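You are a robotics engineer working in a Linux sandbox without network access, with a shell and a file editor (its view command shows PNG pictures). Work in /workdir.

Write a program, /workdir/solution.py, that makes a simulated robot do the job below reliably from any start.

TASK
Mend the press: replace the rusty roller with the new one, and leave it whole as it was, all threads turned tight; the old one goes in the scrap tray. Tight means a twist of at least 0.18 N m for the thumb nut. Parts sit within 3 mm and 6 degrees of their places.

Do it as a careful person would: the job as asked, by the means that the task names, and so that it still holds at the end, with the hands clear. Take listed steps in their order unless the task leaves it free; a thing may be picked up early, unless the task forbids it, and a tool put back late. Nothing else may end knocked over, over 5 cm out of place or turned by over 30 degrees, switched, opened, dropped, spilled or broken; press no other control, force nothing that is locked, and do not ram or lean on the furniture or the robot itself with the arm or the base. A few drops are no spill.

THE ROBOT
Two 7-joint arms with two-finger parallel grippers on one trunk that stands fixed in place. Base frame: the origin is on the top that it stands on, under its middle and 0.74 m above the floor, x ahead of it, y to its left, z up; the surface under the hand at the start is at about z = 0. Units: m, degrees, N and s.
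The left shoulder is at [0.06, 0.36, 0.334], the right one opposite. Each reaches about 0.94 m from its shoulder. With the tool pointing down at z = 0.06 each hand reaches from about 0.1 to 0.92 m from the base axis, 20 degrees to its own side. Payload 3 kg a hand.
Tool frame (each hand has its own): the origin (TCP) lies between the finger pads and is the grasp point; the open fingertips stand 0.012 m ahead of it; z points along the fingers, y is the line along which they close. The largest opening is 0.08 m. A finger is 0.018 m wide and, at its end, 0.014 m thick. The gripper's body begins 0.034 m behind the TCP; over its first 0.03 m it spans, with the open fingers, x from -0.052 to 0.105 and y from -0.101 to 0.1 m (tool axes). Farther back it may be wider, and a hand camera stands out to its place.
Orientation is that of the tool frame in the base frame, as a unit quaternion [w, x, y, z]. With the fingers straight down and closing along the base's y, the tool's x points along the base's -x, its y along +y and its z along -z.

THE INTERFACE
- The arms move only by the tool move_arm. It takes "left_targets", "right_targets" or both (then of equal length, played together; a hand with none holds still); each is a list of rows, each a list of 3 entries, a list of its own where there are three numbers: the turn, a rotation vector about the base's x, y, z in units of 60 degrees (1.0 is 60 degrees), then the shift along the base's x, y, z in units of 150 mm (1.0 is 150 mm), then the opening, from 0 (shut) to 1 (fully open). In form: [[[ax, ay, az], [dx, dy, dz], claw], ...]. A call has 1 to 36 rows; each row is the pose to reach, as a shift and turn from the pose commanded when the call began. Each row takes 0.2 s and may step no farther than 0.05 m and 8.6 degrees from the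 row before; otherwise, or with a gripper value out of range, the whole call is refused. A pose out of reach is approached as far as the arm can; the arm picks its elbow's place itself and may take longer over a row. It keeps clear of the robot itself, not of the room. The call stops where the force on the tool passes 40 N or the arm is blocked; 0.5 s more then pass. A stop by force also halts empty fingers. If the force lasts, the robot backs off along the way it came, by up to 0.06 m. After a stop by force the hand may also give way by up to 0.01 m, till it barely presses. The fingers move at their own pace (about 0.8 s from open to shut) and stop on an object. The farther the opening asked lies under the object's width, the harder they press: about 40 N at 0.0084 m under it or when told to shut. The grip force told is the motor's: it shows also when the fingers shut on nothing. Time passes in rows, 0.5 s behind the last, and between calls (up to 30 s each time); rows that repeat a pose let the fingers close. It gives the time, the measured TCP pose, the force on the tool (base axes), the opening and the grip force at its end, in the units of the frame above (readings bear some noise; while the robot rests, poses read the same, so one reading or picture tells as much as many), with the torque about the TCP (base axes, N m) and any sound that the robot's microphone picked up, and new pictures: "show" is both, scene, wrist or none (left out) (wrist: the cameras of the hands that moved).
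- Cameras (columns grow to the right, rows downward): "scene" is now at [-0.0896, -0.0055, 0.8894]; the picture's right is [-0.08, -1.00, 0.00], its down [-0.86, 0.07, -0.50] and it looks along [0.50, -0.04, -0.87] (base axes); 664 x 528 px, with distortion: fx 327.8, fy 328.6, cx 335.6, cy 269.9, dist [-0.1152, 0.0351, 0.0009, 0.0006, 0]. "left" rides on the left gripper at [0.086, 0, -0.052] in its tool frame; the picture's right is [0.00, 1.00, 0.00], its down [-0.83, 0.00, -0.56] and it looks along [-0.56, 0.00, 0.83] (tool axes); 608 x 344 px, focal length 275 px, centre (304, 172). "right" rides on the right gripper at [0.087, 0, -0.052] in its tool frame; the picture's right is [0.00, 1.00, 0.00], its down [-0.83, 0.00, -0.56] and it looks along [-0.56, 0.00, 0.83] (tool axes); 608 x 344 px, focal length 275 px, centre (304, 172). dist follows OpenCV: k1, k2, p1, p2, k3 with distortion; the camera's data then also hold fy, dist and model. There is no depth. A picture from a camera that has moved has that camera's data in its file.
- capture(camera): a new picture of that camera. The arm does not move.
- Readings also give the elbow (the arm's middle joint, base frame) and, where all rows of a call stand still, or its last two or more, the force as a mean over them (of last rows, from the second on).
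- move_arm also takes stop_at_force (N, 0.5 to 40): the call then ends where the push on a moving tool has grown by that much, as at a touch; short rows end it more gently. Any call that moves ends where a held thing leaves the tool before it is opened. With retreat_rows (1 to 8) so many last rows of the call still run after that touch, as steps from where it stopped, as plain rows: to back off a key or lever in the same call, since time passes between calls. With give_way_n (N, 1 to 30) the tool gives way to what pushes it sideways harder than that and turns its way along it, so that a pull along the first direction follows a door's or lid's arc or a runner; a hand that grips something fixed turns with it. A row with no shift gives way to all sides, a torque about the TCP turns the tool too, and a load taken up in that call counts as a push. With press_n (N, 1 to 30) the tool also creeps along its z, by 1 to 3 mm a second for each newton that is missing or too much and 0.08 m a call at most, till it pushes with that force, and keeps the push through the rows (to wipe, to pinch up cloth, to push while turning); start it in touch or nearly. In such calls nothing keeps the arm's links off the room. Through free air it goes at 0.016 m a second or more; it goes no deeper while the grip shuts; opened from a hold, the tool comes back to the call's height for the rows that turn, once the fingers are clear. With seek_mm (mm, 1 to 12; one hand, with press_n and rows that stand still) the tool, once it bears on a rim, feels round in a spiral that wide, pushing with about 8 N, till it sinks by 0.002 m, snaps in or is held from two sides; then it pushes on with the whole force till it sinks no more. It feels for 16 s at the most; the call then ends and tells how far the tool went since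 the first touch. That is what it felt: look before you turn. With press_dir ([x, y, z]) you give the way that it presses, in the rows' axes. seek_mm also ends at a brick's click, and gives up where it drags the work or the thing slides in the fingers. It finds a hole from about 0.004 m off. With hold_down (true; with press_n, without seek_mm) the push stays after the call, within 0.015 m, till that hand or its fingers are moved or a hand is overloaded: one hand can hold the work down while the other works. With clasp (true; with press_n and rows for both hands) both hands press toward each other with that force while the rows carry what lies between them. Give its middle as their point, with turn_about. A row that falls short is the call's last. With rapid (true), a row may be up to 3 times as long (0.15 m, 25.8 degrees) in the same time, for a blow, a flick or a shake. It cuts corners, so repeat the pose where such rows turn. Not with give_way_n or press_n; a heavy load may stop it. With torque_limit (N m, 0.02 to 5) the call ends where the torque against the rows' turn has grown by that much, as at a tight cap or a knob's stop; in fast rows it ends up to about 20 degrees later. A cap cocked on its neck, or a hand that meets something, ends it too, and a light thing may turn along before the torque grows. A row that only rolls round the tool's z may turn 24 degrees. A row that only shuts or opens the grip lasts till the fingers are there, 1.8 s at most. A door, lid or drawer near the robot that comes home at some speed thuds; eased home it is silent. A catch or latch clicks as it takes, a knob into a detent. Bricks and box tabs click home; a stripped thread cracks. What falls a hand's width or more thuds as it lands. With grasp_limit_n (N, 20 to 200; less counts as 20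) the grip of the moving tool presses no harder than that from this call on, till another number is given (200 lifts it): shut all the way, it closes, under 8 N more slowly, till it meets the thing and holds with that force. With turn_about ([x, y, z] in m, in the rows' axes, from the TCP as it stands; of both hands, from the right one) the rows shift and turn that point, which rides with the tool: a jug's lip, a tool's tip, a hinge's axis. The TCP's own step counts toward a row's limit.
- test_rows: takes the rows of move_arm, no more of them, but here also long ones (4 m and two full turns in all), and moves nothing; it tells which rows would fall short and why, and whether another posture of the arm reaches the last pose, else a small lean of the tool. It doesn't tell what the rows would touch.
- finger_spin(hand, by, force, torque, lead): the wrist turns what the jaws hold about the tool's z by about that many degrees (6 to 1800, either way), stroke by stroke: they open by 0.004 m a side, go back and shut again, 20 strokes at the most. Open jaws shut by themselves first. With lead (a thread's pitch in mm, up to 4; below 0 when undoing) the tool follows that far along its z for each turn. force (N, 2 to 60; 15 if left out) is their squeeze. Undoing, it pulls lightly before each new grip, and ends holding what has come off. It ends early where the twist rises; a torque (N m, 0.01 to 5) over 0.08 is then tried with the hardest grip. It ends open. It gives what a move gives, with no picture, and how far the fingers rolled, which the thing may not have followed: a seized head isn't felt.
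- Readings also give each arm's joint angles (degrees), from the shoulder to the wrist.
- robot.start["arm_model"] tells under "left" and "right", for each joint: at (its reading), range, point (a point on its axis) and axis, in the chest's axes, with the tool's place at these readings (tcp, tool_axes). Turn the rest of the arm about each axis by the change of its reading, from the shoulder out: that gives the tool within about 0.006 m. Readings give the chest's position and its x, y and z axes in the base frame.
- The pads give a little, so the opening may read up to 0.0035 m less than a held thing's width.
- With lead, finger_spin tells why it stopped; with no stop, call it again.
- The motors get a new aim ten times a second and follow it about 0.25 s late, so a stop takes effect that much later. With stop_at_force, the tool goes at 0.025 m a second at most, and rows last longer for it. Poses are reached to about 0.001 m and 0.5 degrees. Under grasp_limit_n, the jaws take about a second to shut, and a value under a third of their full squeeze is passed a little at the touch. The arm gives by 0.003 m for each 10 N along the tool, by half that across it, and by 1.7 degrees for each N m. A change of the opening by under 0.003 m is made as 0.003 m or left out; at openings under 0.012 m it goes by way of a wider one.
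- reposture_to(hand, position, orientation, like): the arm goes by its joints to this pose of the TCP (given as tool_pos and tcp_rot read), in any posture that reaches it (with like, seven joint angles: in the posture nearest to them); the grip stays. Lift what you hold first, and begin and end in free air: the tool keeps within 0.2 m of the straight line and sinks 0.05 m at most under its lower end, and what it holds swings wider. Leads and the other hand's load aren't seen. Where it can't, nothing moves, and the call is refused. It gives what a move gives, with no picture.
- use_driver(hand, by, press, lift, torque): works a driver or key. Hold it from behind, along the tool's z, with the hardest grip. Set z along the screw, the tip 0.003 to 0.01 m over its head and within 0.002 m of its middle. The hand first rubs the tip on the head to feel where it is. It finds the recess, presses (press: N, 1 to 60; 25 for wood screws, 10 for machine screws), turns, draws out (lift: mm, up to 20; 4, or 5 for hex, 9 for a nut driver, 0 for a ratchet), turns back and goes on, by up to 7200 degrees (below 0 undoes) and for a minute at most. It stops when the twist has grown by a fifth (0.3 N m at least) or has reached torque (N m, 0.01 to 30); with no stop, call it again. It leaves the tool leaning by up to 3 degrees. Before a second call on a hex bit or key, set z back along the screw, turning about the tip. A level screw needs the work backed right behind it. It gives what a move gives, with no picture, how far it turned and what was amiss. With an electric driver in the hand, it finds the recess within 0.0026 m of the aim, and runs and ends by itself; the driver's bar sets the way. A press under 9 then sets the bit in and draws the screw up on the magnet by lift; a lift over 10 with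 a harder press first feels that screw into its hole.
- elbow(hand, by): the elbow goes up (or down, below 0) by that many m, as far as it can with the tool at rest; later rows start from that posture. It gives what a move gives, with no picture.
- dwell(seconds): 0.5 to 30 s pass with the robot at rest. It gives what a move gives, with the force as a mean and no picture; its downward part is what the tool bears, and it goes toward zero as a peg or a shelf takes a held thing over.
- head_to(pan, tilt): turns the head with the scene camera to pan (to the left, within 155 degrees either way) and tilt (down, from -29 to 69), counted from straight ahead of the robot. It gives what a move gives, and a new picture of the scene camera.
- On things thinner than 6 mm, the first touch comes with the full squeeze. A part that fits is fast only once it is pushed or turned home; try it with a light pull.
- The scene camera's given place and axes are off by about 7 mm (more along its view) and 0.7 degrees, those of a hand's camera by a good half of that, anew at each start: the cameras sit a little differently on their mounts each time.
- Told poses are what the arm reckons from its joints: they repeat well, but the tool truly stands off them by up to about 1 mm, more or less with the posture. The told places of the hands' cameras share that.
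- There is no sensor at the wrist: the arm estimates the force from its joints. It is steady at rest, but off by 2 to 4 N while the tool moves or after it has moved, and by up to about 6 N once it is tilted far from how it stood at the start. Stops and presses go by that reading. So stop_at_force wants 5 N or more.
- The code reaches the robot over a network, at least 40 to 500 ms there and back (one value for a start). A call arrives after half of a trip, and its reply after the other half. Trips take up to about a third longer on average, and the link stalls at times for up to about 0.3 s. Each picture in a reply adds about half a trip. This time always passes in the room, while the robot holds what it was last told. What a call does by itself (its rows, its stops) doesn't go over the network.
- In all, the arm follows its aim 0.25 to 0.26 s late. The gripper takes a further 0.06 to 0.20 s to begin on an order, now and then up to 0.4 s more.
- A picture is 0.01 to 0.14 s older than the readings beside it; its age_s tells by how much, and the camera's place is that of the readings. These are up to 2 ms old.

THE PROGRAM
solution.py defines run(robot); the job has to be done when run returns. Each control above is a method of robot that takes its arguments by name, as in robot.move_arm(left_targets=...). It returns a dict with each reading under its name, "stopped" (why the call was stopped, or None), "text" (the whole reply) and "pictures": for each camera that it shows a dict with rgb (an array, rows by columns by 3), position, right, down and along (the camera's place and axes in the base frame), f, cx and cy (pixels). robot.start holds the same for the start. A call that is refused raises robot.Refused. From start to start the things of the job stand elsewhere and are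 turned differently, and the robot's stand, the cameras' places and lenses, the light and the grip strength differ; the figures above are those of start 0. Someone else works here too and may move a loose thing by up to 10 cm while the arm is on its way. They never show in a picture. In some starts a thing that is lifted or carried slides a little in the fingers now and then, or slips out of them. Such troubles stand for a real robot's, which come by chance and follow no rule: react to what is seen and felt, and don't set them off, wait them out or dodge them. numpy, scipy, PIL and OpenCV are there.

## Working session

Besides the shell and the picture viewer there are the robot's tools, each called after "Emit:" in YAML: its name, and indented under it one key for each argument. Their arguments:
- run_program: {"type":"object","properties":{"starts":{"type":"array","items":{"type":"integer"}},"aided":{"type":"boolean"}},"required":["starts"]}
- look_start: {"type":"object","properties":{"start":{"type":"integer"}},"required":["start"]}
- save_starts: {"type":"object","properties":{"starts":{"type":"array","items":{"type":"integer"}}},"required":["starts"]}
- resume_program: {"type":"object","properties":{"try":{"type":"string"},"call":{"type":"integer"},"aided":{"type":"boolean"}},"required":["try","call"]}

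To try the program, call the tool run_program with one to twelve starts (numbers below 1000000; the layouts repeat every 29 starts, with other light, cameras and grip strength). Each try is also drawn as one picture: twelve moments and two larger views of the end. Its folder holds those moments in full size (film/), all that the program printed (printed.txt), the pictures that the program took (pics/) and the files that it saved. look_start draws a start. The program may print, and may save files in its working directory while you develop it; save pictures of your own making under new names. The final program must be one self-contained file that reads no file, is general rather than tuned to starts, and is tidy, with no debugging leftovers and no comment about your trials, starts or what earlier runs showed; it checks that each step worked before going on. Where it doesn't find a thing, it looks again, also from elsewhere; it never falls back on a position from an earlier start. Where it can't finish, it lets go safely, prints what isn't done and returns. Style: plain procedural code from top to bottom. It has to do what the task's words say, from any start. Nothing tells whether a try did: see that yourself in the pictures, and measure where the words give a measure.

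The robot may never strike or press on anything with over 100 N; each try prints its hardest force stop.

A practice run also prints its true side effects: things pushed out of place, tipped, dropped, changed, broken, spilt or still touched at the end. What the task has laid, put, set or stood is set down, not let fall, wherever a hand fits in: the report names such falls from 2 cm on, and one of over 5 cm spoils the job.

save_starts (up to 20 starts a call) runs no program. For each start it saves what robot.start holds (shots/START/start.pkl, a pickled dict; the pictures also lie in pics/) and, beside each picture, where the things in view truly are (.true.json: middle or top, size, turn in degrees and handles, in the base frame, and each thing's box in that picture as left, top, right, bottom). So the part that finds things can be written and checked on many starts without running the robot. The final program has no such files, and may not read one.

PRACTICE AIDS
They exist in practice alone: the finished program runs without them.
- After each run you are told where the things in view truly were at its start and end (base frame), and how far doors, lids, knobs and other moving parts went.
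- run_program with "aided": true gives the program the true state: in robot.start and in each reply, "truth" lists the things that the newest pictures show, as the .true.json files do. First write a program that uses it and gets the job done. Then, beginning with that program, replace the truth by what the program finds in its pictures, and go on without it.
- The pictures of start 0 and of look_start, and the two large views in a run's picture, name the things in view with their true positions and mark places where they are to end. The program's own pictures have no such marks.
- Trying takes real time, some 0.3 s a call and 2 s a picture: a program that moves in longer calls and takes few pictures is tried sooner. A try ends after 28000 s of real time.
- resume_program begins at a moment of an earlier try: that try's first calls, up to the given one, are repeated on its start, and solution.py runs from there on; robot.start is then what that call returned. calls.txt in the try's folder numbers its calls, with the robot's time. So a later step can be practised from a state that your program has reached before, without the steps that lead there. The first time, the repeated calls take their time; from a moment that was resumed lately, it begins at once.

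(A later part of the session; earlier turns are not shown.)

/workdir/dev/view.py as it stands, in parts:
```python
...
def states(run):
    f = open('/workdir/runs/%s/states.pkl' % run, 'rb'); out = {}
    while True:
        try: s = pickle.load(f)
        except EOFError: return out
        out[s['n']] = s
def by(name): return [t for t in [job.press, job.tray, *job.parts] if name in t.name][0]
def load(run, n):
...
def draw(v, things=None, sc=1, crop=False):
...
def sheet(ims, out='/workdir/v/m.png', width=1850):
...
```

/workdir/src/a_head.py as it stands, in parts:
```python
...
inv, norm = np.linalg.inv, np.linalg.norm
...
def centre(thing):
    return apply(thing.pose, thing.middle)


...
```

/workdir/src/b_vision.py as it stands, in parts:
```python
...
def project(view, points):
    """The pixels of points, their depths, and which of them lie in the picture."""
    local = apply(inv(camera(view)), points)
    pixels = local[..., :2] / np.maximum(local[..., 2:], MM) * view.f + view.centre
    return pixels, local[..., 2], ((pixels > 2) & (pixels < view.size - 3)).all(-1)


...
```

```bash
cd /workdir; cat src/e_task.py; cat dev/trace.py; cat dev/drop.py; cat dev/view.py
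```

```text
# ---------------------------------------------------------------- taking and putting

def best_hold(thing, place, destination):
    """The thing's pose in the tool frame and its width there, for the grip that best suits how it lies.

    A part that is not upright is pinched at a lean from which the hand can turn it most of the way back.
    """
    turns = pose(turn=np.arange(0, 360, 15 if thing.round_about == 2 else 180)[:, None] * DEG * Z)
    kinds, leans = [(turns @ thing.grip, thing.width, np.zeros(len(turns)))], np.arange(-168, 192, 3) * DEG
    for height, jaws, width in () if thing.seated else thing.pinches:
        grips = aim(height * Z, jaws, leans) @ pose(-7 * MM * Z)
        clear = [not within(thing.solids, apply(grip, hand_points(width + GAPE)), MM).any() for grip in grips]
        left_over = abs(leans - np.clip(leans, -24 * DEG, 46 * DEG))[clear]
        kinds.append(((turns[:, None] @ grips[clear]).reshape(-1, 4, 4), width, np.tile(3 + 3 * left_over, len(turns))))
    heights, options = skyline(thing), []
    for grips, width, costs in kinds:
        tools = place @ grips
        grips, costs, tools = (each[tools[:, 2, 2] < -0.55] for each in (grips, costs, tools))
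        costs = costs + (twist(tools) / (130 * DEG)) ** 4 + job.setbacks * job.random.random(len(costs)) / 2
        for margin in () if thing.seated else (1, 3):
            depth = clash(tools, width + GAPE, cv2.dilate(heights, np.ones((margin, margin))))
            costs += (10 * ramp(depth, -MM, 0.02) ** 0.5 + 200 * np.maximum(depth, 0)) / margin ** 2
        if destination is not None and thing.round_about != 2:
            costs += (twist(destination @ grips) / (150 * DEG)) ** 4 * (width == thing.width)
        options += [(cost, grip, width) for cost, grip in zip(costs, grips)]
    for _, grip, width in sorted(options, key=lambda option: option[0])[:25]:
        hover = place @ grip @ pose(-HOVER * Z)
        if clash(hover[None], width + GAPE, heights)[0] < 0 and reachable(place @ grip):
            return inv(grip), width
    job.cramped, job.favoured = True, 'left' if job.hand == 'right' else 'right'
    raise Setback(f'the hand cannot get at the {thing.name}')


def lift(height):
    """Raises the hand straight up, giving way where it binds."""
    level = job.tool[2, 3] + height
    for _ in range(4):
        aside = (measured()[:3, 3] - job.tool[:3, 3]) * (1, 1, 0)
        if not touch(aside + (level - job.tool[2, 3]) * Z, 14, 4.5 * MM):
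            return
    raise Setback('the hand is caught')


def back_off():
    """Takes the empty fingers far enough from a thing to see it."""
    lift(HOVER / 2)
    line(nudged(job.tool, HOVER / 2 * Z))


def miss(thing, words):
    back_off()
    thing.lost = True
    raise Setback(words)


def reach_for(thing, destination):
    """Hovers over a part till it is seen to lie still, and lowers the open fingers round it."""
    for _ in range(5):
        if thing.lost:
            find(thing)
        place = job.press.pose @ thing.seat if thing.seated else thing.pose
        if use_hand_for(place[:3, 3], job.press.pose[:3, 3]):
            check_on(job.press)
        hold, width = best_hold(thing, place, destination)
        travel(place @ inv(hold) @ pose(-HOVER * Z), width + GAPE)
        if still_there(job.press if thing.seated else thing, look()):
            break
    else:
        raise Setback(f'the {thing.name} does not lie still')
    if thing.seated:
        set_seated(thing, False)
    tool = thing.pose @ inv(hold)
    line(tool @ pose((0.01 - HOVER) * Z))
    for _ in range(3):
        touch(tool[:3, 3] - job.tool[:3, 3], 8, 4.5 * MM)
        if norm(job.tool[:3, 3] - tool[:3, 3]) < 3 * MM:
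            return hold, width
    miss(thing, f'the fingers met something on their way to the {thing.name}')


def on_stud(thing):
    """Whether the thing is a thumb nut that sits on its stud."""
    x, y, z = thing.pose[:3, 3] - (job.press.pose @ thing.seat)[:3, 3]
    return thing.entry > 0 and np.hypot(x, y) < 4 * MM and z < thing.rim - 2 * MM


def unscrew(nut):
    stopped = ''
    for _ in range(6):
        stopped = stopped or spin(nut, -720, force=30, torque=0.6)
    if 'come off' not in stopped:
        miss(nut, f'the {nut.name} does not come off')


def take(thing, destination=None):
    """Grips a part, unscrews it if need be, and lifts it clear."""
    hold, width = reach_for(thing, destination)
    if on_stud(thing):
        unscrew(thing)
    set_jaws(0)
    if abs(reading('finger_gap') - width) > 4 * MM:
        set_jaws(width + GAPE)
        miss(thing, f'the fingers did not get the {thing.name}')
    job.held, job.hold, job.span = thing, hold, reading('finger_gap')
    lift(thing.rim + 5 * MM)
    check_hold(look())


def release():
    job.held = None
    set_jaws(job.span + 9 * MM)
    back_off()


def set_down(place):
    """Lowers the held thing to a place till it bears, and lets go."""
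    thing = job.held
    travel(nudged(place @ inv(job.hold), 0.03 * Z))
    check_hold(look())
    line(nudged(place @ inv(job.hold), 0.025 * Z))
    for _ in range(2):
        touch((place[2, 3] - thing.pose[2, 3] - 8 * MM) * Z)
        if thing.pose[2, 3] > place[2, 3] + 3 * MM:
            check_hold(look())
        if thing.pose[2, 3] < place[2, 3] + 4 * MM:
            thing.pose = nudged(place, (thing.pose[:3, 3] - place[:3, 3]) * (1, 1, 0))
            release()
            return
    job.bare &= norm(job.cells[..., :2] - place[:2, 3], axis=2) > 0.03
    lift(0.02)
    raise Setback(f'something lies under the {thing.name}')


def stance(thing):
    """The tool pose that holds the thing as upright as the hand can on level ground, its middle at the origin."""
    lean = np.arctan2(job.hold[0, 2], -job.hold[2, 2])
    pitches = np.r_[lean, np.arange(-30, 80) * DEG]
    tools = aim(0 * Z, 0, pitches)
    ground = lowest(thing, tools @ job.hold)
    room = apply(tools, hand_points(job.span))[..., 2].min(1) - ground
    k = np.argmax(np.cos(pitches - lean) + 200 * np.minimum(room - 1.5 * MM, 0))
    return nudged(tools[k], -apply(tools[k] @ job.hold, thing.middle) * (1, 1, 0) - ground[k] * Z)


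def parking(thing):
    """A free place for the held thing, on the mat if there is one, near the press and with room for the hand."""
    unused, heights = tops(thing) == -np.inf, cv2.dilate(skyline(thing), np.ones((5, 5)))
    turned = pose(turn=np.arange(4)[:, None] * 90 * DEG * Z) @ nudged(job.press.pose, -job.press.pose[:3, 3])
    turned = turned @ stance(thing)
    footprint = np.mgrid[-1:1:5j, -1:1:9j, -1:1:2j].reshape(3, -1).T * thing.half + thing.middle
    for ground in (job.bare, job.open & ~job.mat):
        room = depth_in(ground & unused)
        spots = (job.cells + job.floor[..., None] * Z)[::2, ::2][room[::2, ::2] > thing.half.min()]
        spots = spots[in_range(spots, job.hand)]
        tools = (pose(spots)[:, None] @ turned).reshape(-1, 4, 4)
        clearance = on_map(room, apply(tools @ job.hold, footprint)).min(1)
        merit = np.minimum(clearance, 0.028) - 0.04 * norm(tools[:, :2, 3] - job.press.pose[:2, 3], axis=1)
        merit -= 0.01 * (twist(tools) / (130 * DEG)) ** 4
        free = np.flatnonzero((clearance > CELL) & (abs(twist(tools)) < 140 * DEG))
        free = free[clash(tools[free], job.span + GAPE, heights) < 2 * MM]
        for k in free[np.argsort(-merit[free])][:400:20]:
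            if reachable(tools[k]):
                return tools[k] @ job.hold
    job.cramped = True
    raise Setback(f'there is no free place for the {thing.name}')


def park():
    """Sets the held thing down in a free place. If it is not upright there, it tips over by itself."""
    thing = job.held
    set_down(parking(thing))
    thing.lost = thing.pose[2, 2] < np.cos(8 * DEG) and thing.round_about != 1
    if not thing.lost:
        still_there(thing, look())


def sink(thing, level):
    """Lowers the held part till it bears, going along with what guides it. Gives its height over the level."""
    aside, height = 0 * Z, thing.pose[2, 3] - level
    for _ in range(5):
        if not touch(aside - (height + 9 * MM) * Z):
            lift(thing.rim + 0.012)
            raise Setback(f'the {thing.name} found nothing to rest on')
        check_hold(look(), ignore=2 * MM)
        before, height = height, thing.pose[2, 3] - level
        if height < 2.5 * MM or height > before - MM or thing.rim - 6 * MM < height + thing.entry < thing.rim + 2 * MM:
            break
        aside = 1.5 * (measured()[:3, 3] - job.tool[:3, 3]) * (1, 1, 0)
    return height


def check_grip(thing):
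    """Makes sure that the held part sits in the fingers as the work on the press needs it."""
    (x, _, z), turn = between(nearest(thing, inv(thing.grip), job.hold), job.hold)
    if abs(x) > 4 * MM or abs(z - 2 * MM) > 5 * MM or norm(turn) > 8 * DEG:
        raise Setback(f'the {thing.name} has to be set down and taken afresh')


def line_up(thing):
    """Brings the held part over its seat, measures both again where they can be seen, and gives the seat."""
    check_grip(thing)
    for _ in range(4):
        seat = job.press.pose @ thing.seat
        if thing.entry or abs(twist(seat @ inv(job.hold))) > 150 * DEG:
            yaw = easy_yaw(seat[:3, 3]) + (BACKSWING if thing.entry else 0)
            seat = nearest(thing, seat, aim(seat[:3, 3], yaw) @ job.hold)
        clear = centre(job.press)[2] + job.press.half[2] + thing.half[2] - thing.middle[2] + 0.012
        travel(nudged(seat @ inv(job.hold), (clear - seat[2, 3]) * Z))
        view, before = look(), job.press.pose
        check_hold(view)
        check_grip(thing)
        hides_press = thing.half[0] > 0.02
        if hides_press or still_there(job.press, view):
            return job.press.pose @ inv(before) @ seat
    raise Setback('the press does not stand still')


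def insert(thing):
    """Feels the held part into its seat. Each miss makes the offsets near it less likely."""
    lever = thing.half[1]
    for _ in range(2):
        seat = line_up(thing)
        scale = job.random.choice([1, 1, 2], (600, 1))
        offsets = job.random.normal(size=(600, 3)) * scale * (MM, MM, 0.4 * DEG * lever)
        offsets[0], belief = 0, np.ones(600)
        catches = np.exp(-(norm(offsets[:, None] - offsets, axis=2) / MM) ** 2)
        for attempt in range(14):
            x, y, turn = offsets[(catches @ belief).argmax() if attempt else 0]
            over = nudged(seat, (x, y, thing.rim + 3 * MM), turn / lever * Z) @ inv(job.hold)
            line(raised(over, job.tool[2, 3]))
            height = sink(thing, seat[2, 3] + thing.entry)
            if height < 2.5 * MM:
                return
            shift, turn = between(seat, thing.pose)
            belief *= 1 - 0.85 * np.exp(-(norm(offsets - (*shift[:2], turn[2] * lever), axis=1) / MM) ** 2)
            lift(max(2 * MM, thing.rim + 3 * MM - thing.entry - height))
    raise Setback(f'the {thing.name} does not go in')


def tighten(nut):
    """Screws the held nut down till the twist rises, and checks that it has come down on the plate."""
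    job.held = None
    seat, height = job.press.pose @ nut.seat, nut.entry
    for _ in range(6):
        stopped = spin(nut, 720, torque=TIGHT)
        nut.pose = nudged(seat, max(0, height - 2 * MM) * Z)
        place = job.tool[:3, 3] * (1, 1, 0) + (nut.pose @ nut.grip)[2, 3] * Z
        line(aim(place, easy_yaw(place) + BACKSWING))
        settle([look()], nut, np.array([0.7 * MM, 0.7 * MM, 2 * MM, 0, 0, 0]))
        height = nut.pose[2, 3] - seat[2, 3]
        if stopped:
            break
    if 'torque asked' not in stopped or height > 2 * MM:
        miss(nut, f'the {nut.name} did not screw down')
    back_off()


# ---------------------------------------------------------------- the steps of the job

def take_off(thing):
    take(thing)
    park()


def in_tray(thing):
    return (abs(apply(inv(job.tray.pose), centre(thing)) - job.tray.middle) < (0.03, 0.04, 0.015)).all()


def scrap(thing):
    take(thing, nearest(job.tray, job.tray.pose, job.press.pose))
    for _ in range(4):
        bed = nearest(thing, job.tray.pose @ pose(0.02 * Z), aim(0 * Z, easy_yaw(centre(job.tray))) @ job.hold)
        travel(nudged(bed @ inv(job.hold), (HOVER + 0.04) * Z) @ pose(0.03 * X))
        if still_there(job.tray, look()):
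            break
    else:
        raise Setback('the scrap tray does not stand still')
    set_down(nearest(thing, job.tray.pose @ pose(0.02 * Z), bed))
    still_there(thing, look())
    if not in_tray(thing):
        raise Setback(f'the {thing.name} is not in the scrap tray')


def confirm_scrapped(thing):
    if not check_on(thing):
        check_on(job.tray)
    if not in_tray(thing):
        scrap(thing)


def put_on(thing):
    take(thing, job.press.pose @ thing.seat)
    insert(thing)
    if thing.entry:
        tighten(thing)
    else:
        release()
    view, thing.pose = look(), job.press.pose @ thing.seat
    quality = settle([view], thing, FREE / 3)
    if quality < 0.3 or apart(thing, job.press.pose @ thing.seat, thing.pose) > 5 * MM:
        thing.lost = True
        raise Setback(f'the {thing.name} is not seen in its seat')
    set_seated(thing, True)
    still_there(job.press, view)


def insist(step, thing):
    """Does a step. After a setback, it puts down what it holds, looks round again and begins anew."""
    job.favoured = 'right'
    for job.setbacks in range(9):
        try:
            unwind()
            if job.held:
                park()
            if thing.lost:
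                find(thing)
            if job.setbacks:
                check_on(job.press)
            return step(thing)
        except Setback as setback:
            print(f'Trying again: {setback}.')
    raise GiveUp(f'the {thing.name} cannot be dealt with')


def let_go():
    """Sets down what the hand holds, in a free place if there is one, and takes the hand away."""
    for attempt in range(5):
        with suppress(Setback):
            if job.held and attempt < 3:
                unwind()
                park()
            while job.held:
                level = job.tool[2, 3]
                if not touch(-level * Z, 10) or job.tool[2, 3] > level - 2 * MM:
                    release()
            if attempt:
                unwind()
            return rest()
    print('Not done: the hand could not be taken clear.')


def set_up(robot):
    job.robot, job.reply, job.held, job.random = robot, robot.start, None, np.random.default_rng(0)
    job.arms, job.cramped, job.setbacks, job.mounts = robot.start['arm_model'], False, 0, {}
    for job.hand in SIDES:
        picture = robot.start['pictures'][job.hand]
        told = pose(picture['position'])
        told[:3, :3] = np.array([picture['right'], picture['down'], picture['along']]).T
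        job.mounts[job.hand] = inv(measured()) @ told
    make_things()
    blank_map()


def steps():
    out = [(locate, thing, f'find the {thing.name}') for thing in [job.tray, job.new]]
    out += [(take_off, thing, f'take off the {thing.name}') for thing in [job.cover, *job.nuts, job.plate, *job.blocks]]
    out.append((scrap, job.old, 'put the rusty roller in the scrap tray'))
    out += [(put_on, thing, f'put on the {thing.name}')
            for thing in [job.new, *job.blocks[::-1], job.plate, *job.nuts[::-1], job.cover]]
    return out + [(confirm_scrapped, job.old, 'see that the rusty roller lies in the scrap tray')]


def run(robot):
    set_up(robot)
    left = steps()
    try:
        for hand in ('left', 'right'):
            take_hand(hand)
            rest()
        survey()
        while left:
            insist(*left[0][:2])
            left.pop(0)
        print('The press is mended.')
    except Exception as reason:
        print(f'Stopping: {reason}. Not done: {"; ".join(words for _, _, words in left)}.')
    let_go()


# ================================================================ DEV ONLY
import pickle as _pickle, time as _time, traceback as _tb, os as _os
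_log = open('log.txt', 'w'); _states = open('states.pkl', 'wb'); _D = SimpleNamespace(depth=0, n=0, truth=None, looks=0, t0=_time.time(), step=-1)
def L(*a): print(f"{job.reply['time']:7.1f} #{_D.n:<4d}" + '  ' * _D.depth, *a, file=_log, flush=True)
def fmt(T):
    if T is None: return 'None'
    return '[%.1f %.1f %.1f|' % tuple(T[:3, 3] * 1000) + '%.1f %.1f %.1f]' % tuple(Rotation.from_matrix(T[:3, :3]).as_euler('ZYX', degrees=True))
_N = {'cover': 'top cover', 'plate': 'top plate', 'nut': 'thumb nut', 'block': 'bearing block', 'tray': 'scrap tray', 'press': 'die press frame'}
def err(t):
    if not _D.truth or t.pose is None: return ''
    name = _N.get(t.name.split()[-1], t.name); mine = apply(t.pose, Z * .072) if t is job.press else centre(t)
    c = [x for x in _D.truth if x['name'] == name and 'centre' in x]
    if not c: return 'T?'
    x = min(c, key=lambda x: norm(x['centre'] - mine))
    return 'err(%.1f %.1f %.1f) yaw%.0f tilt%.0f/%.0f' % (*((mine - x['centre']) * 1000), x['yaw'], x.get('tilt', 0), np.degrees(np.arccos(np.clip(t.pose[2, 2], -1, 1))))
class _Robot:
    def __init__(s, r): s.r, s.Refused, s.start = r, r.Refused, r.start
    def __getattr__(s, name):
        def f(**kw):
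            _D.n += 1
            out = (name == 'move_arm' and _FAULT and _FAULT(s.r, kw)) or getattr(s.r, name)(**kw)
            if name == 'reposture_to': L('reposture', job.reply[job.hand + '_joint angles'], out[job.hand + '_joint angles'], out['stopped'])
            if kw.get('show') and 'pictures' in out:
                _D.truth = out.get('truth'); _D.looks += 1; job.reply = out
                _pickle.dump(dict(v2=1, n=_D.n, hand=job.hand, tool=measured(), gap=reading('finger_gap'), mounts=dict(job.mounts), truth=_D.truth, held=job.held and job.held.name,
                                  hold=getattr(job, 'hold', None), things={t.name: (t.pose, t.seated) for t in [job.press, job.tray, *job.parts]}), _states); _states.flush()
            elif name == 'test_rows':
                if 'short' in out['text']: L('test:', out['text'][:200])
            elif name == 'finger_spin': L('spin', kw['by'], out['stopped'], out[job.hand + '_tool_pos'], out[job.hand + '_joint angles'], [l for l in out['text'].split('\n') if 'rolled' in l])
            elif 'short' in out['text'] or (out['stopped'] and 'as much as' not in out['stopped']):
                L('!!', name, out['stopped'], [l[:200] for l in out['text'].split('\n') if 'short' in l], out[job.hand + '_joint angles'])
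            if 'heard' in out.get('text', '') or 'sound' in out.get('text', ''): L('SOUND', [l for l in out['text'].split('\n') if 'heard' in l or 'sound' in l])
            return out
        return f
def _wrap(name, after=None, head=False):
    f = globals()[name]
    def g(*a, **k):
        if head: L(name, *[x.name if hasattr(x, 'solids') else getattr(x, '__name__', '') for x in a])
        _D.depth += head
        try: r = f(*a, **k)
        except (Setback, GiveUp) as e:
            if not hasattr(e, 'told'): L('XX', type(e).__name__, e); e.told = 1
            raise
        except Exception as e:
            if not hasattr(e, 'told'): print(_tb.format_exc()); e.told = 1
            raise
        finally: _D.depth -= head
        if after: after(r, *a, **k)
        return r
    globals()[name] = g
_q = []
_wrap('settle', lambda r, *a: _q.append(r))
def _qs(n=4):
    s = ' '.join('%.2f' % x for x in _q[:n]); _q.clear(); return s
_wrap('place_camera', lambda r, v: L('pads', _qs(8)))
_wrap('look', lambda r: _q.clear())
_wrap('calibrate', lambda r, p: L('->', bool(r), job.hand, fmt(job.press.pose), err(job.press), 'mount', fmt(job.mounts[job.hand]), r and ['%.2f' % agreement([v], job.press) for v in r]), True)
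_wrap('still_there', lambda r, t, v: L('there', t.name, r, fmt(t.pose), err(t), _qs()))
_wrap('check_hold', lambda r, v, **k: L('hold', fmt(job.hold), err(job.held), _qs()))
_wrap('find', lambda r, t: L('->', fmt(t.pose), err(t)), True)
_wrap('check_grip'); _wrap('miss'); _wrap('insert'); _wrap('take'); _wrap('put_on'); _wrap('move')
_wrap('sink', lambda r, t, l: L('sink %.1f' % (r * 1000), fmt(t.pose), reading('wrist_force')))
_wrap('best_hold', lambda r, t, p, d: L('grip', fmt(inv(r[0])), r[1], 'tool', fmt(p @ inv(r[0]))))
_wrap('parking', lambda r, t: L('parking', fmt(r)))
_wrap('set_jaws', lambda r, o: L('jaws', reading('finger_gap'), fmt(measured()), reading('wrist_force'), reading('joint angles')))
_wrap('survey', lambda r: L('tray', fmt(job.tray.pose), err(job.tray), 'new', fmt(job.new.pose), err(job.new)), True)
_search = search
def search(views, thing, guesses, slack, tries=5):
    r = _search(views, thing, guesses, slack, tries)
    if tries > 5: L('search', thing.name, len(views), '%.2f' % r, fmt(thing.pose), err(thing))
    return r
_set_seated = set_seated
def set_seated(t, s):
    if s: L('seated', t.name, fmt(inv(job.press.pose @ t.seat) @ t.pose), err(t), _qs())
    _set_seated(t, s)
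_insist = insist
def insist(step, thing):
    _D.step += 1
    _pickle.dump((_D.n, _D.step, {k: v for k, v in vars(job).items() if k not in ('robot', 'reply')}), open('ck%02d.pkl' % _D.step, 'wb'))
    L('=====', _D.step, step.__name__, thing.name, 'real %.0f' % (_time.time() - _D.t0))
    if _D.step >= _STOP: raise GiveUp('dev stop')
    _insist(step, thing)
_run = run
_wrap('insist'); _wrap('let_go')
def run(robot):
    global set_up, survey, steps, rest
    robot = _Robot(robot)
    if _RESUME:
        _D.n, k, state = _pickle.load(open(_RESUME, 'rb')); _D.step = k - 1
        def set_up(robot): vars(job).update(state); job.robot, job.reply = robot, robot.start
        _steps, _rest, _take = steps, rest, take_hand
        def steps(): return _steps()[k:]
        def rest(): pass
        def survey():
            globals()['rest'] = _rest; vars(job).update(state)
    try: _run(robot)
    except Exception: print(_tb.format_exc())
    L('END real %.0f looks %d' % (_time.time() - _D.t0, _D.looks))
_frng = np.random.default_rng(int(_time.time() * 1e3 + _os.getpid()) % 2**31); _F = SimpleNamespace(held=None, left=None)
def _FAULT(robot, kw):
    key = job.hand + '_targets'
    if job.held is not _F.held:
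        _F.held = job.held
        _F.left = int(_frng.uniform(3, 45)) if job.held and job.setbacks == 0 and _frng.random() < _P else None
    if _F.left is None or not job.held: return None
    rows = kw[key]
    if len(rows) <= _F.left: _F.left -= len(rows); return None
    k = max(0, _F.left - 1); _F.left = None
    rows = [[a, b, c if i < k else min(1, (job.span + .012) / .08)] for i, (a, b, c) in enumerate(rows[:k + 3])]
    robot.move_arm(**{**kw, key: rows}); _D.n += 1
    out = robot.move_arm(**{key: [[[0, 0, 0], [0, 0, 0], 0]] * 4})
    out['stopped'] = 'injected: the held thing left the tool'; L('*** injected', job.held.name, out[job.hand + '_tool_pos'])
    return out
_P = 0.5
"""offline: load(run, call) gives the view and restores the state at that picture"""
import pickle, glob, json, sys
for f in sorted(glob.glob('/workdir/src/*.py')): exec(open(f).read())
from PIL import Image
job.random = np.random.default_rng(0); make_things(); blank_map()
def states(run):
    f = open('/workdir/runs/%s/states.pkl' % run, 'rb'); out = {}
    while True:
        try: s = pickle.load(f)
        except EOFError: return out
        out[s['n']] = s
def by(name): return [t for t in [job.press, job.tray, *job.parts] if name in t.name][0]
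def load(run, n):
    S = states(run); s = S[n]
    files = sorted((f[:-4] for f in glob.glob('/workdir/runs/%s/pics/*.png' % run) if 'scene' not in f), key=lambda f: int(f.split('/')[-1].split('_')[0]))
    eye = apply(s['tool'], np.array([.0865, 0, -.052])); k = list(S).index(n); files = [f for f in files if not f.split('/')[-1].startswith('000')]
    f = min((f for f in files[max(0, k - 1):k + 4]), key=lambda f: norm(json.load(open(f + '.json'))['position'] - eye) + 1e-3 * abs(files.index(f) - k))
    p = json.load(open(f + '.json')); p['rgb'] = np.array(Image.open(f + '.png').convert('RGB'))
    job.mounts, job.hand, job.hold = s['mounts'], s['hand'], s['hold']; job.held = s['held'] and by(s['held'])
    for t in [job.press, job.tray, *job.parts]: t.pose, t.seated = s['things'][t.name]
    vars(job.press).update(vars(press_model()), pose=job.press.pose)
    if 'v2' not in s:
        told = pose(p['position']); told[:3, :3] = np.array([p['right'], p['down'], p['along']]).T
        job.mounts = {h: inv(s['tool']) @ told @ m for h, m in s['mounts'].items()}; p['told'] = told
    v = make_view(p, s['tool'], [fingers(s['tool'], s['gap'])] + ([shape(job.held.solids, job.held.pose)] if job.held else [])); v.rgb, v.truth, v.tool, v.n = p['rgb'], s['truth'], s['tool'], n
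    return v
def checkpoint(run, k):
    vars(job).update(pickle.load(open('/workdir/runs/%s/ck%02d.pkl' % (run, k), 'rb'))[2])
def fmt(T): return '[%.1f %.1f %.1f|' % tuple(T[:3, 3] * 1000) + '%.1f %.1f %.1f]' % tuple(Rotation.from_matrix(T[:3, :3]).as_euler('ZYX', degrees=True))
def draw(v, things=None, sc=1, crop=False):
    im = cv2.resize(v.rgb, None, fx=sc, fy=sc, interpolation=cv2.INTER_CUBIC); P = []
    for t in known() if things is None else things:
        e = find_edges(v, t, 3)
        if e is None: continue
        P.append(e.pixels)
        for u, w, o in zip(e.pixels, e.weight, e.offset):
            c = tuple(((u + .5) * sc - .5).round().astype(int)); cv2.circle(im, c, int(sc > 1), (0, 255, 0) if w > .3 and abs(o) < 1 else (255, 0, 255), -1)
    if crop and P:
        uv = np.vstack(P); a = np.maximum(uv.min(0) - 15, 0).astype(int); b = (uv.max(0) + 15).astype(int)
        im = np.ascontiguousarray(im[a[1] * sc:b[1] * sc, a[0] * sc:b[0] * sc])
    cv2.putText(im, str(v.n), (3, 14), 0, .5, (255, 255, 0)); return im
def sheet(ims, out='/workdir/v/m.png', width=1850):
    rows = []; cur = []; x = 0
    for a in ims:
        if x + a.shape[1] > width and cur: rows.append(cur); cur = []; x = 0
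        cur.append(a); x += a.shape[1] + 4
    rows.append(cur)
    W = np.zeros((sum(max(a.shape[0] for a in r) + 4 for r in rows), max(sum(a.shape[1] + 4 for a in r) for r in rows), 3), np.uint8); y = 0
    for r in rows:
        x = 0
        for a in r: W[y:y + a.shape[0], x:x + a.shape[1]] = a; x += a.shape[1] + 4
        y += max(a.shape[0] for a in r) + 4
    Image.fromarray(W).save(out)
def mapimg():
    h = np.clip(skyline() / 0.27 * 255, 0, 255).astype(np.uint8); im = np.dstack([h, h, h]); im[job.bare] = (0, 0, 120); im[job.open & ~job.bare, 1] += 60
    return np.ascontiguousarray(im[::-1, ::-1])
if __name__ == '__main__':
    run = sys.argv[1]; ns = [int(a) for a in sys.argv[2:]] or list(states(run))
    sheet([draw(load(run, n)) for n in ns])
```

```bash
cd /workdir; for r in runs/021_*; do echo -n "$r: "; awk '/=====/{if(n) printf "%s:%d ", name, n; n=0; name=$(NF-2)} / sink /{n++}' $r/log.txt; tail -1 $r/log.txt; done; echo; grep -E 'XX|!!|=====' runs/021_start39/log.txt | cut -c1-220
```

```text
runs/021_start15: roller:1 block:4 block:1 plate:1 nut:1 nut:7 cover:1  1542.8 #454  END real 2541 looks 95
runs/021_start33: roller:1 block:1 block:1 plate:1 nut:11 nut:3 cover:1  1543.1 #476  END real 2570 looks 97
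runs/021_start34: roller:1 block:1 block:1 plate:1 nut:3 nut:8 cover:1  1480.5 #483  END real 2531 looks 99
runs/021_start38: roller:1 block:1 block:1 plate:1 nut:1 nut:3 cover:1  1383.6 #431  END real 2264 looks 87
runs/021_start39: roller:1 block:1  1381.8 #527  END real 2115 looks 98
runs/021_start40: roller:1 block:1 block:1 plate:1 nut:1 nut:5 cover:1  2329.5 #751  END real 3381 looks 152
runs/021_start41: roller:1 block:1 block:1 plate:1 nut:2 nut:1 cover:1  1415.8 #421  END real 2340 looks 86
runs/021_start42: roller:1 block:1 block:1 plate:1 nut:2 nut:1 cover:1  1331.8 #422  END real 2252 looks 86
runs/021_start43: roller:1 block:1 block:1 plate:2 nut:13 nut:29 cover:1  1852.0 #683  END real 3102 looks 145
runs/021_start44: roller:1  1136.4 #368  END real 1671 looks 67
runs/021_start45: roller:1 block:1 block:1 plate:1 nut:1 nut:2 cover:2  1576.3 #486  END real 2527 looks 99
runs/021_start6: roller:1 block:1 block:1 plate:2 nut:14 nut:4 cover:1  1424.8 #483  END real 2330 looks 102

  102.7 #49   ===== 0 locate scrap tray real 145
  102.7 #49   ===== 1 locate new roller real 145
  102.7 #49   ===== 2 take_off cover real 145
  139.1 #69   ===== 3 take_off right thumb nut real 209
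  371.7 #101  ===== 4 take_off left thumb nut real 686
  601.2 #139  ===== 5 take_off top plate real 1118
  638.5 #160  ===== 6 take_off right bearing block real 1163
  676.2 #181  ===== 7 take_off left bearing block real 1210
  713.7 #202  ===== 8 scrap rusty roller real 1273
  752.8 #225  ===== 9 g new roller real 1334
  810.0 #251  ===== 10 g left bearing block real 1407
  865.3 #277  ===== 11 g right bearing block real 1479
  884.0 #288  !! move_arm stopped in row 5 (right hand): the held thing left the tool; the commanded pose is now the measured one [] [41.3, -7.2, -22.7, 157.3, -5.1, 29.3, -67.1]
  885.7 #288  XX Setback the right bearing block slipped out of the fingers
  946.0 #319  XX Setback the right bearing block has to be set down and taken afresh
 1043.7 #362  XX Setback the right bearing block has to be set down and taken afresh
 1130.7 #405  XX Setback the right bearing block has to be set down and taken afresh
 1130.7 #407  !! move_arm stopped in row 5 (right hand): the held thing left the tool; the commanded pose is now the measured one [] [41.6, -16.4, 5.0, 171.0, 52.3, 18.8, -92.7]
 1133.0 #407  XX Setback the right bearing block slipped out of the fingers
 1192.2 #438  XX Setback the right bearing block has to be set down and taken afresh
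 1284.6 #482  XX Setback the right bearing block has to be set down and taken afresh
 1356.2 #516  !! move_arm None ['right hand out of reach, approached as far as the arm can: row 3 (row 3: joint 2, 4 at its end (1 is at the shoulder); short by 0.033 m and 0.0 degrees)'] [15.0, -98.7, 83.6, 173.8, 73.9,
 1357.4 #516  XX Setback the arm fell short
 1373.8 #525  !! move_arm None ['right hand out of reach, approached as far as the arm can: row 4 (row 4: joint 2, 4 at its end (1 is at the shoulder); short by 0.039 m and 0.0 degrees)'] [13.5, -98.7, 90.5, 173.8, 82.6,
 1375.3 #525  XX Setback the arm fell short
 1375.3 #525  XX GiveUp the right bearing block cannot be dealt with
```

```bash
cd /workdir; sed -n '/===== 11/,$p' runs/021_start39/log.txt | cut -c1-200
```

```text
  865.3 #277  ===== 11 g right bearing block real 1479
  865.3 #278  grip [0.0 0.0 23.0|-0.0 0.0 180.0] 0.021 tool [432.6 -227.8 32.0|-90.1 -0.0 -179.9]
  874.9 #282  there right bearing block True [432.4 -227.6 9.0|-89.6 -0.0 0.1] err(-0.6 -0.6 -0.0) yaw-180 tilt0/0 0.93 0.93 0.93 0.93
  881.0 #285  jaws 0.02 [431.6 -227.7 32.3|-89.8 0.4 -179.9] [0.4, -0.7, 1.9] [31.8, 18.3, -7.7, 154.2, 20.4, 8.0, -86.0]
  884.0 #287  hold [-0.5 0.1 23.7|0.0 -0.6 -180.0] err(-0.2 0.2 -0.2) yaw-180 tilt0/1 0.89
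  884.0 #288  !! move_arm stopped in row 5 (right hand): the held thing left the tool; the commanded pose is now the measured one [] [41.3, -7.2, -22.7, 157.3, -5.1, 29.3, -67.1]
  885.7 #288  XX Setback the right bearing block slipped out of the fingers
  885.7 #288  find right bearing block
  893.4 #292    search right bearing block 1 0.60 [445.4 -228.0 21.3|-14.0 81.7 161.5] err(2.6 -0.8 -0.2) yaw-180 tilt0/98
  918.4 #306    search right bearing block 3 0.73 [431.4 -228.7 35.5|90.1 0.1 179.5] err(-0.5 -0.7 4.5) yaw-180 tilt0/179
  918.4 #306  -> [431.4 -228.6 35.5|90.0 0.2 179.5] err(-0.5 -0.7 4.5) yaw-180 tilt0/179
  929.8 #310  there press True [355.0 -0.8 8.9|0.3 0.0 0.0] err(1.0 -0.8 -0.1) yaw-90 tilt0/0 0.80 0.80 0.15 0.80
  929.8 #311  grip [-3.2 0.0 5.8|180.0 -27.0 0.0] 0.021 tool [431.5 -231.8 29.7|-89.7 26.8 -179.4]
  936.7 #314  there right bearing block True [431.6 -228.5 35.5|90.0 0.2 179.5] err(-0.3 -0.5 4.5) yaw-180 tilt0/179 0.71 0.44 0.26 0.25
  943.0 #317  jaws 0.02 [431.5 -231.6 30.2|-89.6 27.1 -179.5] [0.9, -1.2, 1.0] [69.8, 30.0, -50.5, 148.2, 93.9, 46.7, -153.3]
  946.0 #319  hold [-4.2 0.1 -4.8|180.0 -26.4 0.2] err(0.3 -1.3 5.7) yaw-180 tilt0/179 0.43
  946.0 #319  XX Setback the right bearing block has to be set down and taken afresh
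  949.3 #321  reposture [45.8, -33.6, -35.7, 155.1, 10.1, 46.5, -82.7] [54.2, -15.4, -3.3, 131.3, -1.0, 64.1, -44.3] None
  952.0 #322  parking [237.4 28.0 26.4|-179.6 74.4 -179.7]
  963.5 #325  hold [-3.9 0.6 1.0|179.1 -28.0 -0.3] err(-0.0 -0.4 -0.8) yaw-90 tilt75/104 0.38 0.51
  969.4 #328  jaws 0.0292 [239.0 28.6 27.2|-1.2 -46.2 -179.2] [-0.4, -3.1, 2.5] [58.5, 25.7, 17.5, 142.7, -94.2, 51.5, -17.5]
  972.6 #330  find right bearing block
  980.4 #334    search right bearing block 1 0.69 [241.6 17.5 21.6|-132.8 85.5 140.3] err(-0.8 -0.5 -0.0) yaw-91 tilt90/93
 1010.2 #349    search right bearing block 3 0.90 [254.2 28.2 19.6|163.9 88.7 -14.7] err(0.3 -0.5 -1.2) yaw-91 tilt90/89
 1010.2 #349  -> [254.2 28.2 19.5|-13.9 -88.6 12.5] err(0.2 -0.5 -1.2) yaw-91 tilt90/89
 1024.1 #353  there press True [354.6 -0.4 8.9|0.2 0.0 0.0] err(0.6 -0.4 -0.1) yaw-90 tilt0/0 0.79 0.80 0.07 0.13
 1024.1 #354  grip [5.4 -0.0 16.4|-0.0 51.0 180.0] 0.021 tool [238.0 28.5 25.4|-1.6 -37.6 -179.6]
 1034.5 #357  there right bearing block True [254.3 28.1 19.5|-13.6 -88.6 12.5] err(0.3 -0.7 -1.2) yaw-91 tilt90/89 0.68 0.32 0.30 0.69
 1040.7 #360  jaws 0.0204 [237.8 27.6 26.3|-1.1 -37.3 -179.9] [-1.1, -3.0, 3.0] [43.4, 26.0, 27.9, 143.0, -93.9, 46.2, -23.5]
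 1043.7 #362  hold [8.6 0.1 15.5|0.0 52.2 -179.8] err(0.0 -0.7 -1.3) yaw-91 tilt90/90 0.77
 1043.7 #362  XX Setback the right bearing block has to be set down and taken afresh
 1043.7 #363  parking [304.0 -128.7 12.1|-89.9 -25.2 0.2]
 1057.1 #368  hold [9.1 0.2 15.1|0.4 51.6 -179.6] err(0.4 0.2 -0.1) yaw-180 tilt25/25 0.67
 1063.0 #371  jaws 0.0292 [304.0 -126.8 28.9|-90.0 26.6 179.6] [-0.5, -1.2, 0.9] [70.6, 16.3, -24.1, 156.8, 115.9, 27.0, -155.7]
 1066.2 #373  find right bearing block
 1074.3 #377    search right bearing block 1 0.81 [301.5 -142.9 18.6|144.7 78.2 56.2] err(-2.1 -1.0 -0.2) yaw-180 tilt0/83
 1102.8 #392    search right bearing block 3 0.58 [303.5 -141.0 17.9|122.5 88.3 31.7] err(-0.7 1.0 -1.8) yaw-180 tilt0/89
 1102.8 #392  -> [303.5 -141.1 17.8|-65.5 -88.7 -23.8] err(-0.7 0.9 -1.9) yaw-180 tilt0/89
 1115.0 #396  there press True [354.8 -1.0 8.9|0.1 0.0 0.0] err(0.8 -1.0 -0.1) yaw-90 tilt0/0 0.80 0.79 0.18 0.25
 1115.0 #397  grip [6.7 -0.0 9.8|180.0 72.0 0.0] 0.021 tool [303.4 -131.4 24.7|-89.5 19.2 179.5]
 1121.5 #400  there right bearing block True [303.5 -140.1 17.8|-65.8 -88.7 -23.8] err(-0.6 1.9 -1.9) yaw-180 tilt0/89 0.63 0.63 0.45 0.48
 1127.8 #403  jaws 0.0204 [303.7 -130.5 25.4|-89.8 19.1 179.5] [-0.5, -1.6, 1.3] [48.3, 16.7, 0.6, 154.3, 111.9, 13.7, -152.3]
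 1130.7 #405  hold [14.2 -0.3 3.0|177.5 77.8 -1.7] err(-0.1 -1.2 -0.7) yaw-180 tilt0/83 0.34 0.43
 1130.7 #405  XX Setback the right bearing block has to be set down and taken afresh
 1130.7 #406  parking [416.2 -126.7 19.4|-92.1 -76.2 2.9]
 1130.7 #407  !! move_arm stopped in row 5 (right hand): the held thing left the tool; the commanded pose is now the measured one [] [41.6, -16.4, 5.0, 171.0, 52.3, 18.8, -92.7]
 1133.0 #407  XX Setback the right bearing block slipped out of the fingers
 1133.0 #407  find right bearing block
 1138.3 #411    search right bearing block 1 0.84 [302.6 -133.8 30.3|89.4 -13.1 177.0] err(0.2 2.7 -0.4) yaw180 tilt0/167
 1163.3 #425    search right bearing block 3 0.87 [303.4 -133.8 35.5|90.3 -0.5 179.9] err(0.4 0.3 4.5) yaw180 tilt0/179
 1163.3 #425  -> [303.4 -133.8 35.5|90.2 -0.4 179.8] err(0.4 0.3 4.5) yaw180 tilt0/180
 1175.8 #429  there press True [354.5 -0.4 8.9|0.2 0.0 0.0] err(0.5 -0.4 -0.1) yaw-90 tilt0/0 0.81 0.81 0.16 0.18
 1175.8 #430  grip [-2.8 0.0 5.6|180.0 -24.0 0.0] 0.021 tool [303.4 -136.6 29.9|-89.7 24.4 -179.8]
 1182.7 #433  there right bearing block True [303.0 -133.5 35.5|90.1 -0.4 179.8] err(0.1 0.5 4.5) yaw180 tilt0/180 0.76 0.77 0.72 0.77
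 1189.2 #436  jaws 0.02 [302.5 -136.4 29.6|-90.0 24.3 -179.8] [-1.7, -1.1, 2.3] [13.6, 17.7, 29.2, 154.1, 121.5, 11.3, -170.1]
 1192.2 #438  hold [-3.3 0.2 -5.3|-179.7 -22.9 -0.1] err(-0.5 -2.0 4.7) yaw180 tilt0/179 0.50
 1192.2 #438  XX Setback the right bearing block has to be set down and taken afresh
 1192.2 #439  parking [426.4 -116.0 27.5|-0.7 70.9 179.1]
 1205.5 #444  hold [-4.4 0.1 -5.1|-179.9 -24.0 0.2] err(5.4 -0.2 2.4) yaw90 tilt72/108 0.43
 1211.0 #447  jaws 0.0292 [419.5 -116.2 27.9|179.9 -46.9 -179.5] [-1.5, 0.7, -0.4] [-106.9, -53.8, 130.6, 112.3, 50.7, 90.8, -9.0]
 1214.2 #449  find right bearing block
 1225.0 #454    search right bearing block 1 0.74 [425.9 -110.5 17.0|159.3 82.2 -42.4] err(-0.3 1.4 -2.9) yaw90 tilt90/84
 1252.8 #469    search right bearing block 3 0.84 [404.7 -116.2 20.6|110.4 89.3 110.9] err(-0.3 -0.3 -0.5) yaw90 tilt90/90
 1252.8 #469  -> [404.7 -116.2 20.6|-68.9 -89.3 -111.6] err(-0.3 -0.3 -0.5) yaw90 tilt90/90
 1264.9 #473  there press True [354.9 -0.1 8.9|0.1 0.0 0.0] err(0.9 -0.1 -0.1) yaw-90 tilt0/0 0.79 0.78 0.08 0.19
 1264.9 #474  grip [5.7 -0.0 16.1|-0.0 54.0 180.0] 0.021 tool [420.8 -116.4 26.2|179.9 -36.3 179.2]
 1275.4 #477  there right bearing block True [404.9 -115.6 20.6|-70.4 -89.3 -111.6] err(-0.1 0.0 -0.5) yaw90 tilt90/90 0.87 0.87 0.86 0.89
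 1281.7 #480  jaws 0.0204 [420.6 -115.9 26.0|178.7 -36.4 179.1] [-0.6, 1.1, 1.5] [-105.2, -45.7, 132.9, 121.1, 51.0, 75.1, -7.2]
 1284.6 #482  hold [9.0 -0.0 13.1|0.4 51.3 -179.5] err(0.6 0.4 0.2) yaw88 tilt90/88 0.68
 1284.6 #482  XX Setback the right bearing block has to be set down and taken afresh
 1288.0 #484  reposture [-81.6, -7.7, 105.7, 119.2, 21.8, 92.9, 18.1] [51.3, -15.3, -0.6, 131.2, -0.1, 64.1, -44.8] None
 1292.6 #485  parking [264.0 -112.7 12.2|-90.2 -25.3 0.3]
 1299.8 #488  hold [9.0 0.0 13.1|0.9 52.7 -179.3] err(-0.2 0.1 -0.7) yaw-180 tilt27/27 0.76
 1305.5 #491  jaws 0.0292 [263.7 -110.8 27.3|-89.6 27.3 -179.7] [-0.5, -1.5, 1.5] [10.5, 19.7, 35.8, 154.1, 138.5, 12.5, -185.3]
 1308.6 #493  find right bearing block
 1316.7 #497    search right bearing block 1 0.67 [265.7 -126.6 20.3|-145.8 -79.1 56.8] err(1.4 0.4 1.4) yaw-180 tilt0/84
 1336.0 #509    search right bearing block 3 0.76 [263.9 -115.7 35.8|90.3 -0.2 -179.7] err(-0.2 0.3 4.8) yaw-180 tilt0/180
 1336.0 #509  -> [263.9 -115.7 35.8|90.3 -0.2 -179.8] err(-0.2 0.3 4.8) yaw-180 tilt0/180
 1349.0 #513  there press True [354.6 -0.3 8.9|0.2 0.0 0.0] err(0.6 -0.3 -0.1) yaw-90 tilt0/0 0.79 0.79 0.05 0.17
 1349.0 #514  grip [-0.0 -3.5 6.9|-90.0 -30.0 0.0] 0.024 tool [260.3 -115.7 28.9|-179.8 29.8 179.8]
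 1356.2 #516  !! move_arm None ['right hand out of reach, approached as far as the arm can: row 3 (row 3: joint 2, 4 at its end (1 is at the shoulder); short by 0.033 m and 0.0 degrees)'] [15.0, -98.7
 1357.4 #516  XX Setback the arm fell short
 1358.9 #518  reposture [13.9, -89.3, 62.0, 170.3, 50.7, 66.4, 24.4] [51.4, -15.3, -0.7, 131.2, -0.3, 64.1, -45.0] None
 1366.6 #522  there press True [354.5 -0.7 8.9|0.3 0.0 0.0] err(0.5 -0.7 -0.1) yaw-90 tilt0/0 0.80 0.80 0.13 0.06
 1366.6 #523  grip [-0.0 -3.2 6.8|-90.0 -27.0 0.0] 0.024 tool [260.7 -115.7 29.0|-179.8 26.8 179.8]
 1373.8 #525  !! move_arm None ['right hand out of reach, approached as far as the arm can: row 4 (row 4: joint 2, 4 at its end (1 is at the shoulder); short by 0.039 m and 0.0 degrees)'] [13.5, -98.7
 1375.3 #525  XX Setback the arm fell short
 1375.3 #525  XX GiveUp the right bearing block cannot be dealt with
 1381.8 #527  END real 2115 looks 98
```

```bash
cd /workdir; sed -n '/===== 10/,$p' runs/021_start44/log.txt | cut -c1-200 | head -70; sed -n '/===== 16/,/===== 17/p' runs/021_start43/log.txt | cut -c1-180 | head -5
```

```text
  843.2 #243  ===== 10 g left bearing block real 1369
  861.2 #249  there press True [305.1 -50.5 9.2|0.2 0.0 0.0] err(0.1 -0.5 0.2) yaw-90 tilt0/0 0.71 0.71 0.11 0.07
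  861.2 #250  grip [0.0 0.0 23.0|-0.0 0.0 180.0] 0.021 tool [199.9 188.2 32.2|-89.7 -0.0 -179.7]
  870.3 #253  there left bearing block True [199.8 188.0 9.2|-89.7 -0.0 0.3] err(-0.2 0.0 0.2) yaw-180 tilt0/0 0.92 0.91 0.91 0.91
  877.7 #256  jaws 0.0202 [199.5 187.7 32.2|-89.8 -0.0 -179.7] [0.0, -0.2, -0.6] [90.6, 34.2, -13.4, 121.8, 16.5, 25.7, -25.8]
  881.2 #258  hold [-0.6 0.2 23.3|0.2 0.2 -179.8] err(0.2 -0.4 -0.5) yaw-180 tilt0/1 0.86
  883.9 #260  !! move_arm stopped in row 12 (right hand): the held thing left the tool; the commanded pose is now the measured one [] [82.7, 0.4, -19.4, 141.5, 0.6, 38.3, -90.5]
  883.9 #260  SOUND ['heard: thud']
  887.0 #260  XX Setback the left bearing block slipped out of the fingers
  887.0 #260  find left bearing block
  895.9 #264    search left bearing block 1 0.80 [463.1 44.8 2.6|-81.9 -11.5 -0.9] err(1.0 -1.0 -3.6) yaw0 tilt109/12
  923.1 #278    search left bearing block 3 0.53 [456.1 55.1 22.7|-166.8 51.2 -122.9] err(0.8 -0.8 2.0) yaw0 tilt109/110
  923.1 #278  -> [454.3 54.3 22.2|-152.9 50.7 -118.7] err(0.3 -0.4 1.8) yaw0 tilt109/108
  936.3 #282  there press True [305.1 -50.0 9.2|0.2 0.0 0.0] err(0.1 -0.0 0.2) yaw-90 tilt0/0 0.72 0.72 0.17 0.06
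  936.3 #282  XX Setback the hand cannot get at the left bearing block
  939.5 #284  reposture [45.5, -38.1, -4.9, 159.0, -3.8, 59.1, -51.1] [50.3, -28.2, 1.3, 142.8, 0.6, 65.2, -45.3] None
  946.6 #288  there press True [304.6 -50.7 9.2|0.3 0.0 0.0] err(-0.4 -0.7 0.2) yaw-90 tilt0/0 0.73 0.73 0.73 0.11
  963.9 #294  there press True [304.8 -49.8 9.2|0.1 0.0 0.0] err(-0.2 0.2 0.2) yaw-90 tilt0/0 0.83 0.83 0.16 0.15
  963.9 #294  XX Setback the hand cannot get at the left bearing block
  967.0 #296  reposture [83.2, -17.0, -28.4, 139.9, -9.7, 55.3, -44.2] [55.0, -13.4, 3.9, 129.4, 1.0, 63.9, -45.9] None
  974.1 #300  there press True [305.1 -50.1 9.2|0.2 0.0 0.0] err(0.1 -0.1 0.2) yaw-90 tilt0/0 0.82 0.82 0.17 0.04
  991.3 #306  there press True [304.8 -50.4 9.2|0.2 0.0 0.0] err(-0.2 -0.4 0.2) yaw-90 tilt0/0 0.73 0.73 0.73 0.11
  991.3 #306  XX Setback the hand cannot get at the left bearing block
  994.6 #308  reposture [45.1, -38.3, -4.5, 159.0, -3.5, 59.3, -51.2] [50.0, -28.2, 1.7, 142.7, 0.7, 65.5, -45.6] None
 1001.6 #312  there press True [305.1 -50.4 9.2|0.1 0.0 0.0] err(0.1 -0.4 0.2) yaw-90 tilt0/0 0.74 0.74 0.16 0.08
 1019.0 #318  there press True [305.1 -49.7 9.2|0.1 0.0 0.0] err(0.1 0.3 0.2) yaw-90 tilt0/0 0.82 0.81 0.17 0.14
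 1019.0 #318  XX Setback the hand cannot get at the left bearing block
 1022.2 #320  reposture [51.6, -15.0, 2.1, 140.1, 0.7, 54.7, -52.2] [53.1, -13.2, 5.8, 129.0, 1.1, 64.3, -45.7] None
 1028.7 #324  there press True [304.7 -50.4 9.2|0.2 0.0 0.0] err(-0.3 -0.4 0.2) yaw-90 tilt0/0 0.82 0.82 0.16 0.08
 1046.0 #330  there press True [304.8 -50.1 9.2|0.3 0.0 0.0] err(-0.2 -0.1 0.2) yaw-90 tilt0/0 0.72 0.72 0.09 0.72
 1046.0 #330  XX Setback the hand cannot get at the left bearing block
 1049.1 #332  reposture [45.0, -38.3, -4.4, 159.1, -3.1, 59.1, -51.7] [49.6, -28.2, 2.0, 142.6, 0.8, 65.7, -45.6] None
 1056.2 #336  there press True [304.9 -50.4 9.2|0.1 0.0 0.0] err(-0.1 -0.4 0.2) yaw-90 tilt0/0 0.73 0.73 0.09 0.07
 1073.4 #342  there press True [304.8 -50.1 9.2|0.2 0.0 0.0] err(-0.2 -0.1 0.2) yaw-90 tilt0/0 0.82 0.82 0.13 0.05
 1073.4 #342  XX Setback the hand cannot get at the left bearing block
 1076.5 #344  reposture [49.8, -14.9, 3.9, 140.0, 1.0, 55.0, -52.4] [54.8, -13.2, 4.2, 128.9, 0.9, 64.3, -45.8] None
 1083.0 #348  there press True [304.9 -49.9 9.2|0.1 0.0 0.0] err(-0.1 0.1 0.2) yaw-90 tilt0/0 0.83 0.83 0.06 0.03
 1100.2 #354  there press True [304.9 -50.7 9.2|0.2 0.0 0.0] err(-0.1 -0.7 0.2) yaw-90 tilt0/0 0.71 0.71 0.12 0.17
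 1100.2 #354  XX Setback the hand cannot get at the left bearing block
 1103.3 #356  reposture [45.6, -38.4, -5.1, 159.1, -3.5, 59.0, -51.1] [50.4, -28.3, 1.2, 142.8, 0.5, 65.5, -45.4] None
 1110.4 #360  there press True [304.8 -50.2 9.2|0.2 0.0 0.0] err(-0.2 -0.2 0.2) yaw-90 tilt0/0 0.71 0.71 0.07 0.71
 1127.6 #366  there press True [304.8 -50.3 9.2|0.0 0.0 0.0] err(-0.2 -0.3 0.2) yaw-90 tilt0/0 0.82 0.82 0.16 0.08
 1127.6 #366  XX Setback the hand cannot get at the left bearing block
 1127.6 #366  XX GiveUp the left bearing block cannot be dealt with
 1136.4 #368  END real 1671 looks 67
 1836.1 #677  ===== 16 confirm_scrapped rusty roller real 3084
 1842.6 #681  there rusty roller True [391.0 229.7 29.5|-0.7 0.0 0.0] err(0.0 -0.3 0.5) yaw-90 tilt11/0 0.75 0.76 0.52 0.75
 1852.0 #683  END real 3102 looks 145
```

```bash
cd /workdir/dev; python3 - <<'E'
from view import *
ims=[]
for run,ns in (('021_start39',(306,392,425,509)),):
    S=list(states(run))
    for n in ns:
        k=S.index(n)
        for m in S[k-2:k+1]:
            v=load(run,m); t=[x for x in v.truth if 'block' in x['name']]
            b=by('right bearing'); c=min(t,key=lambda x:norm(x['centre']-centre(b)))
            u=project(v,np.array([c['centre']]))[0][0].astype(int)
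            ims.append(cv2.resize(v.rgb[max(0,u[1]-40):u[1]+40,u[0]-40:u[0]+40],None,fx=3.7,fy=3.7,interpolation=cv2.INTER_CUBIC))
S=list(states('021_start44'))
for m in S[S.index(278)-3:S.index(278)+1]:
    ims.append(draw(load('021_start44',m),[]))
sheet(ims)
E
```

```text
(no output)
```

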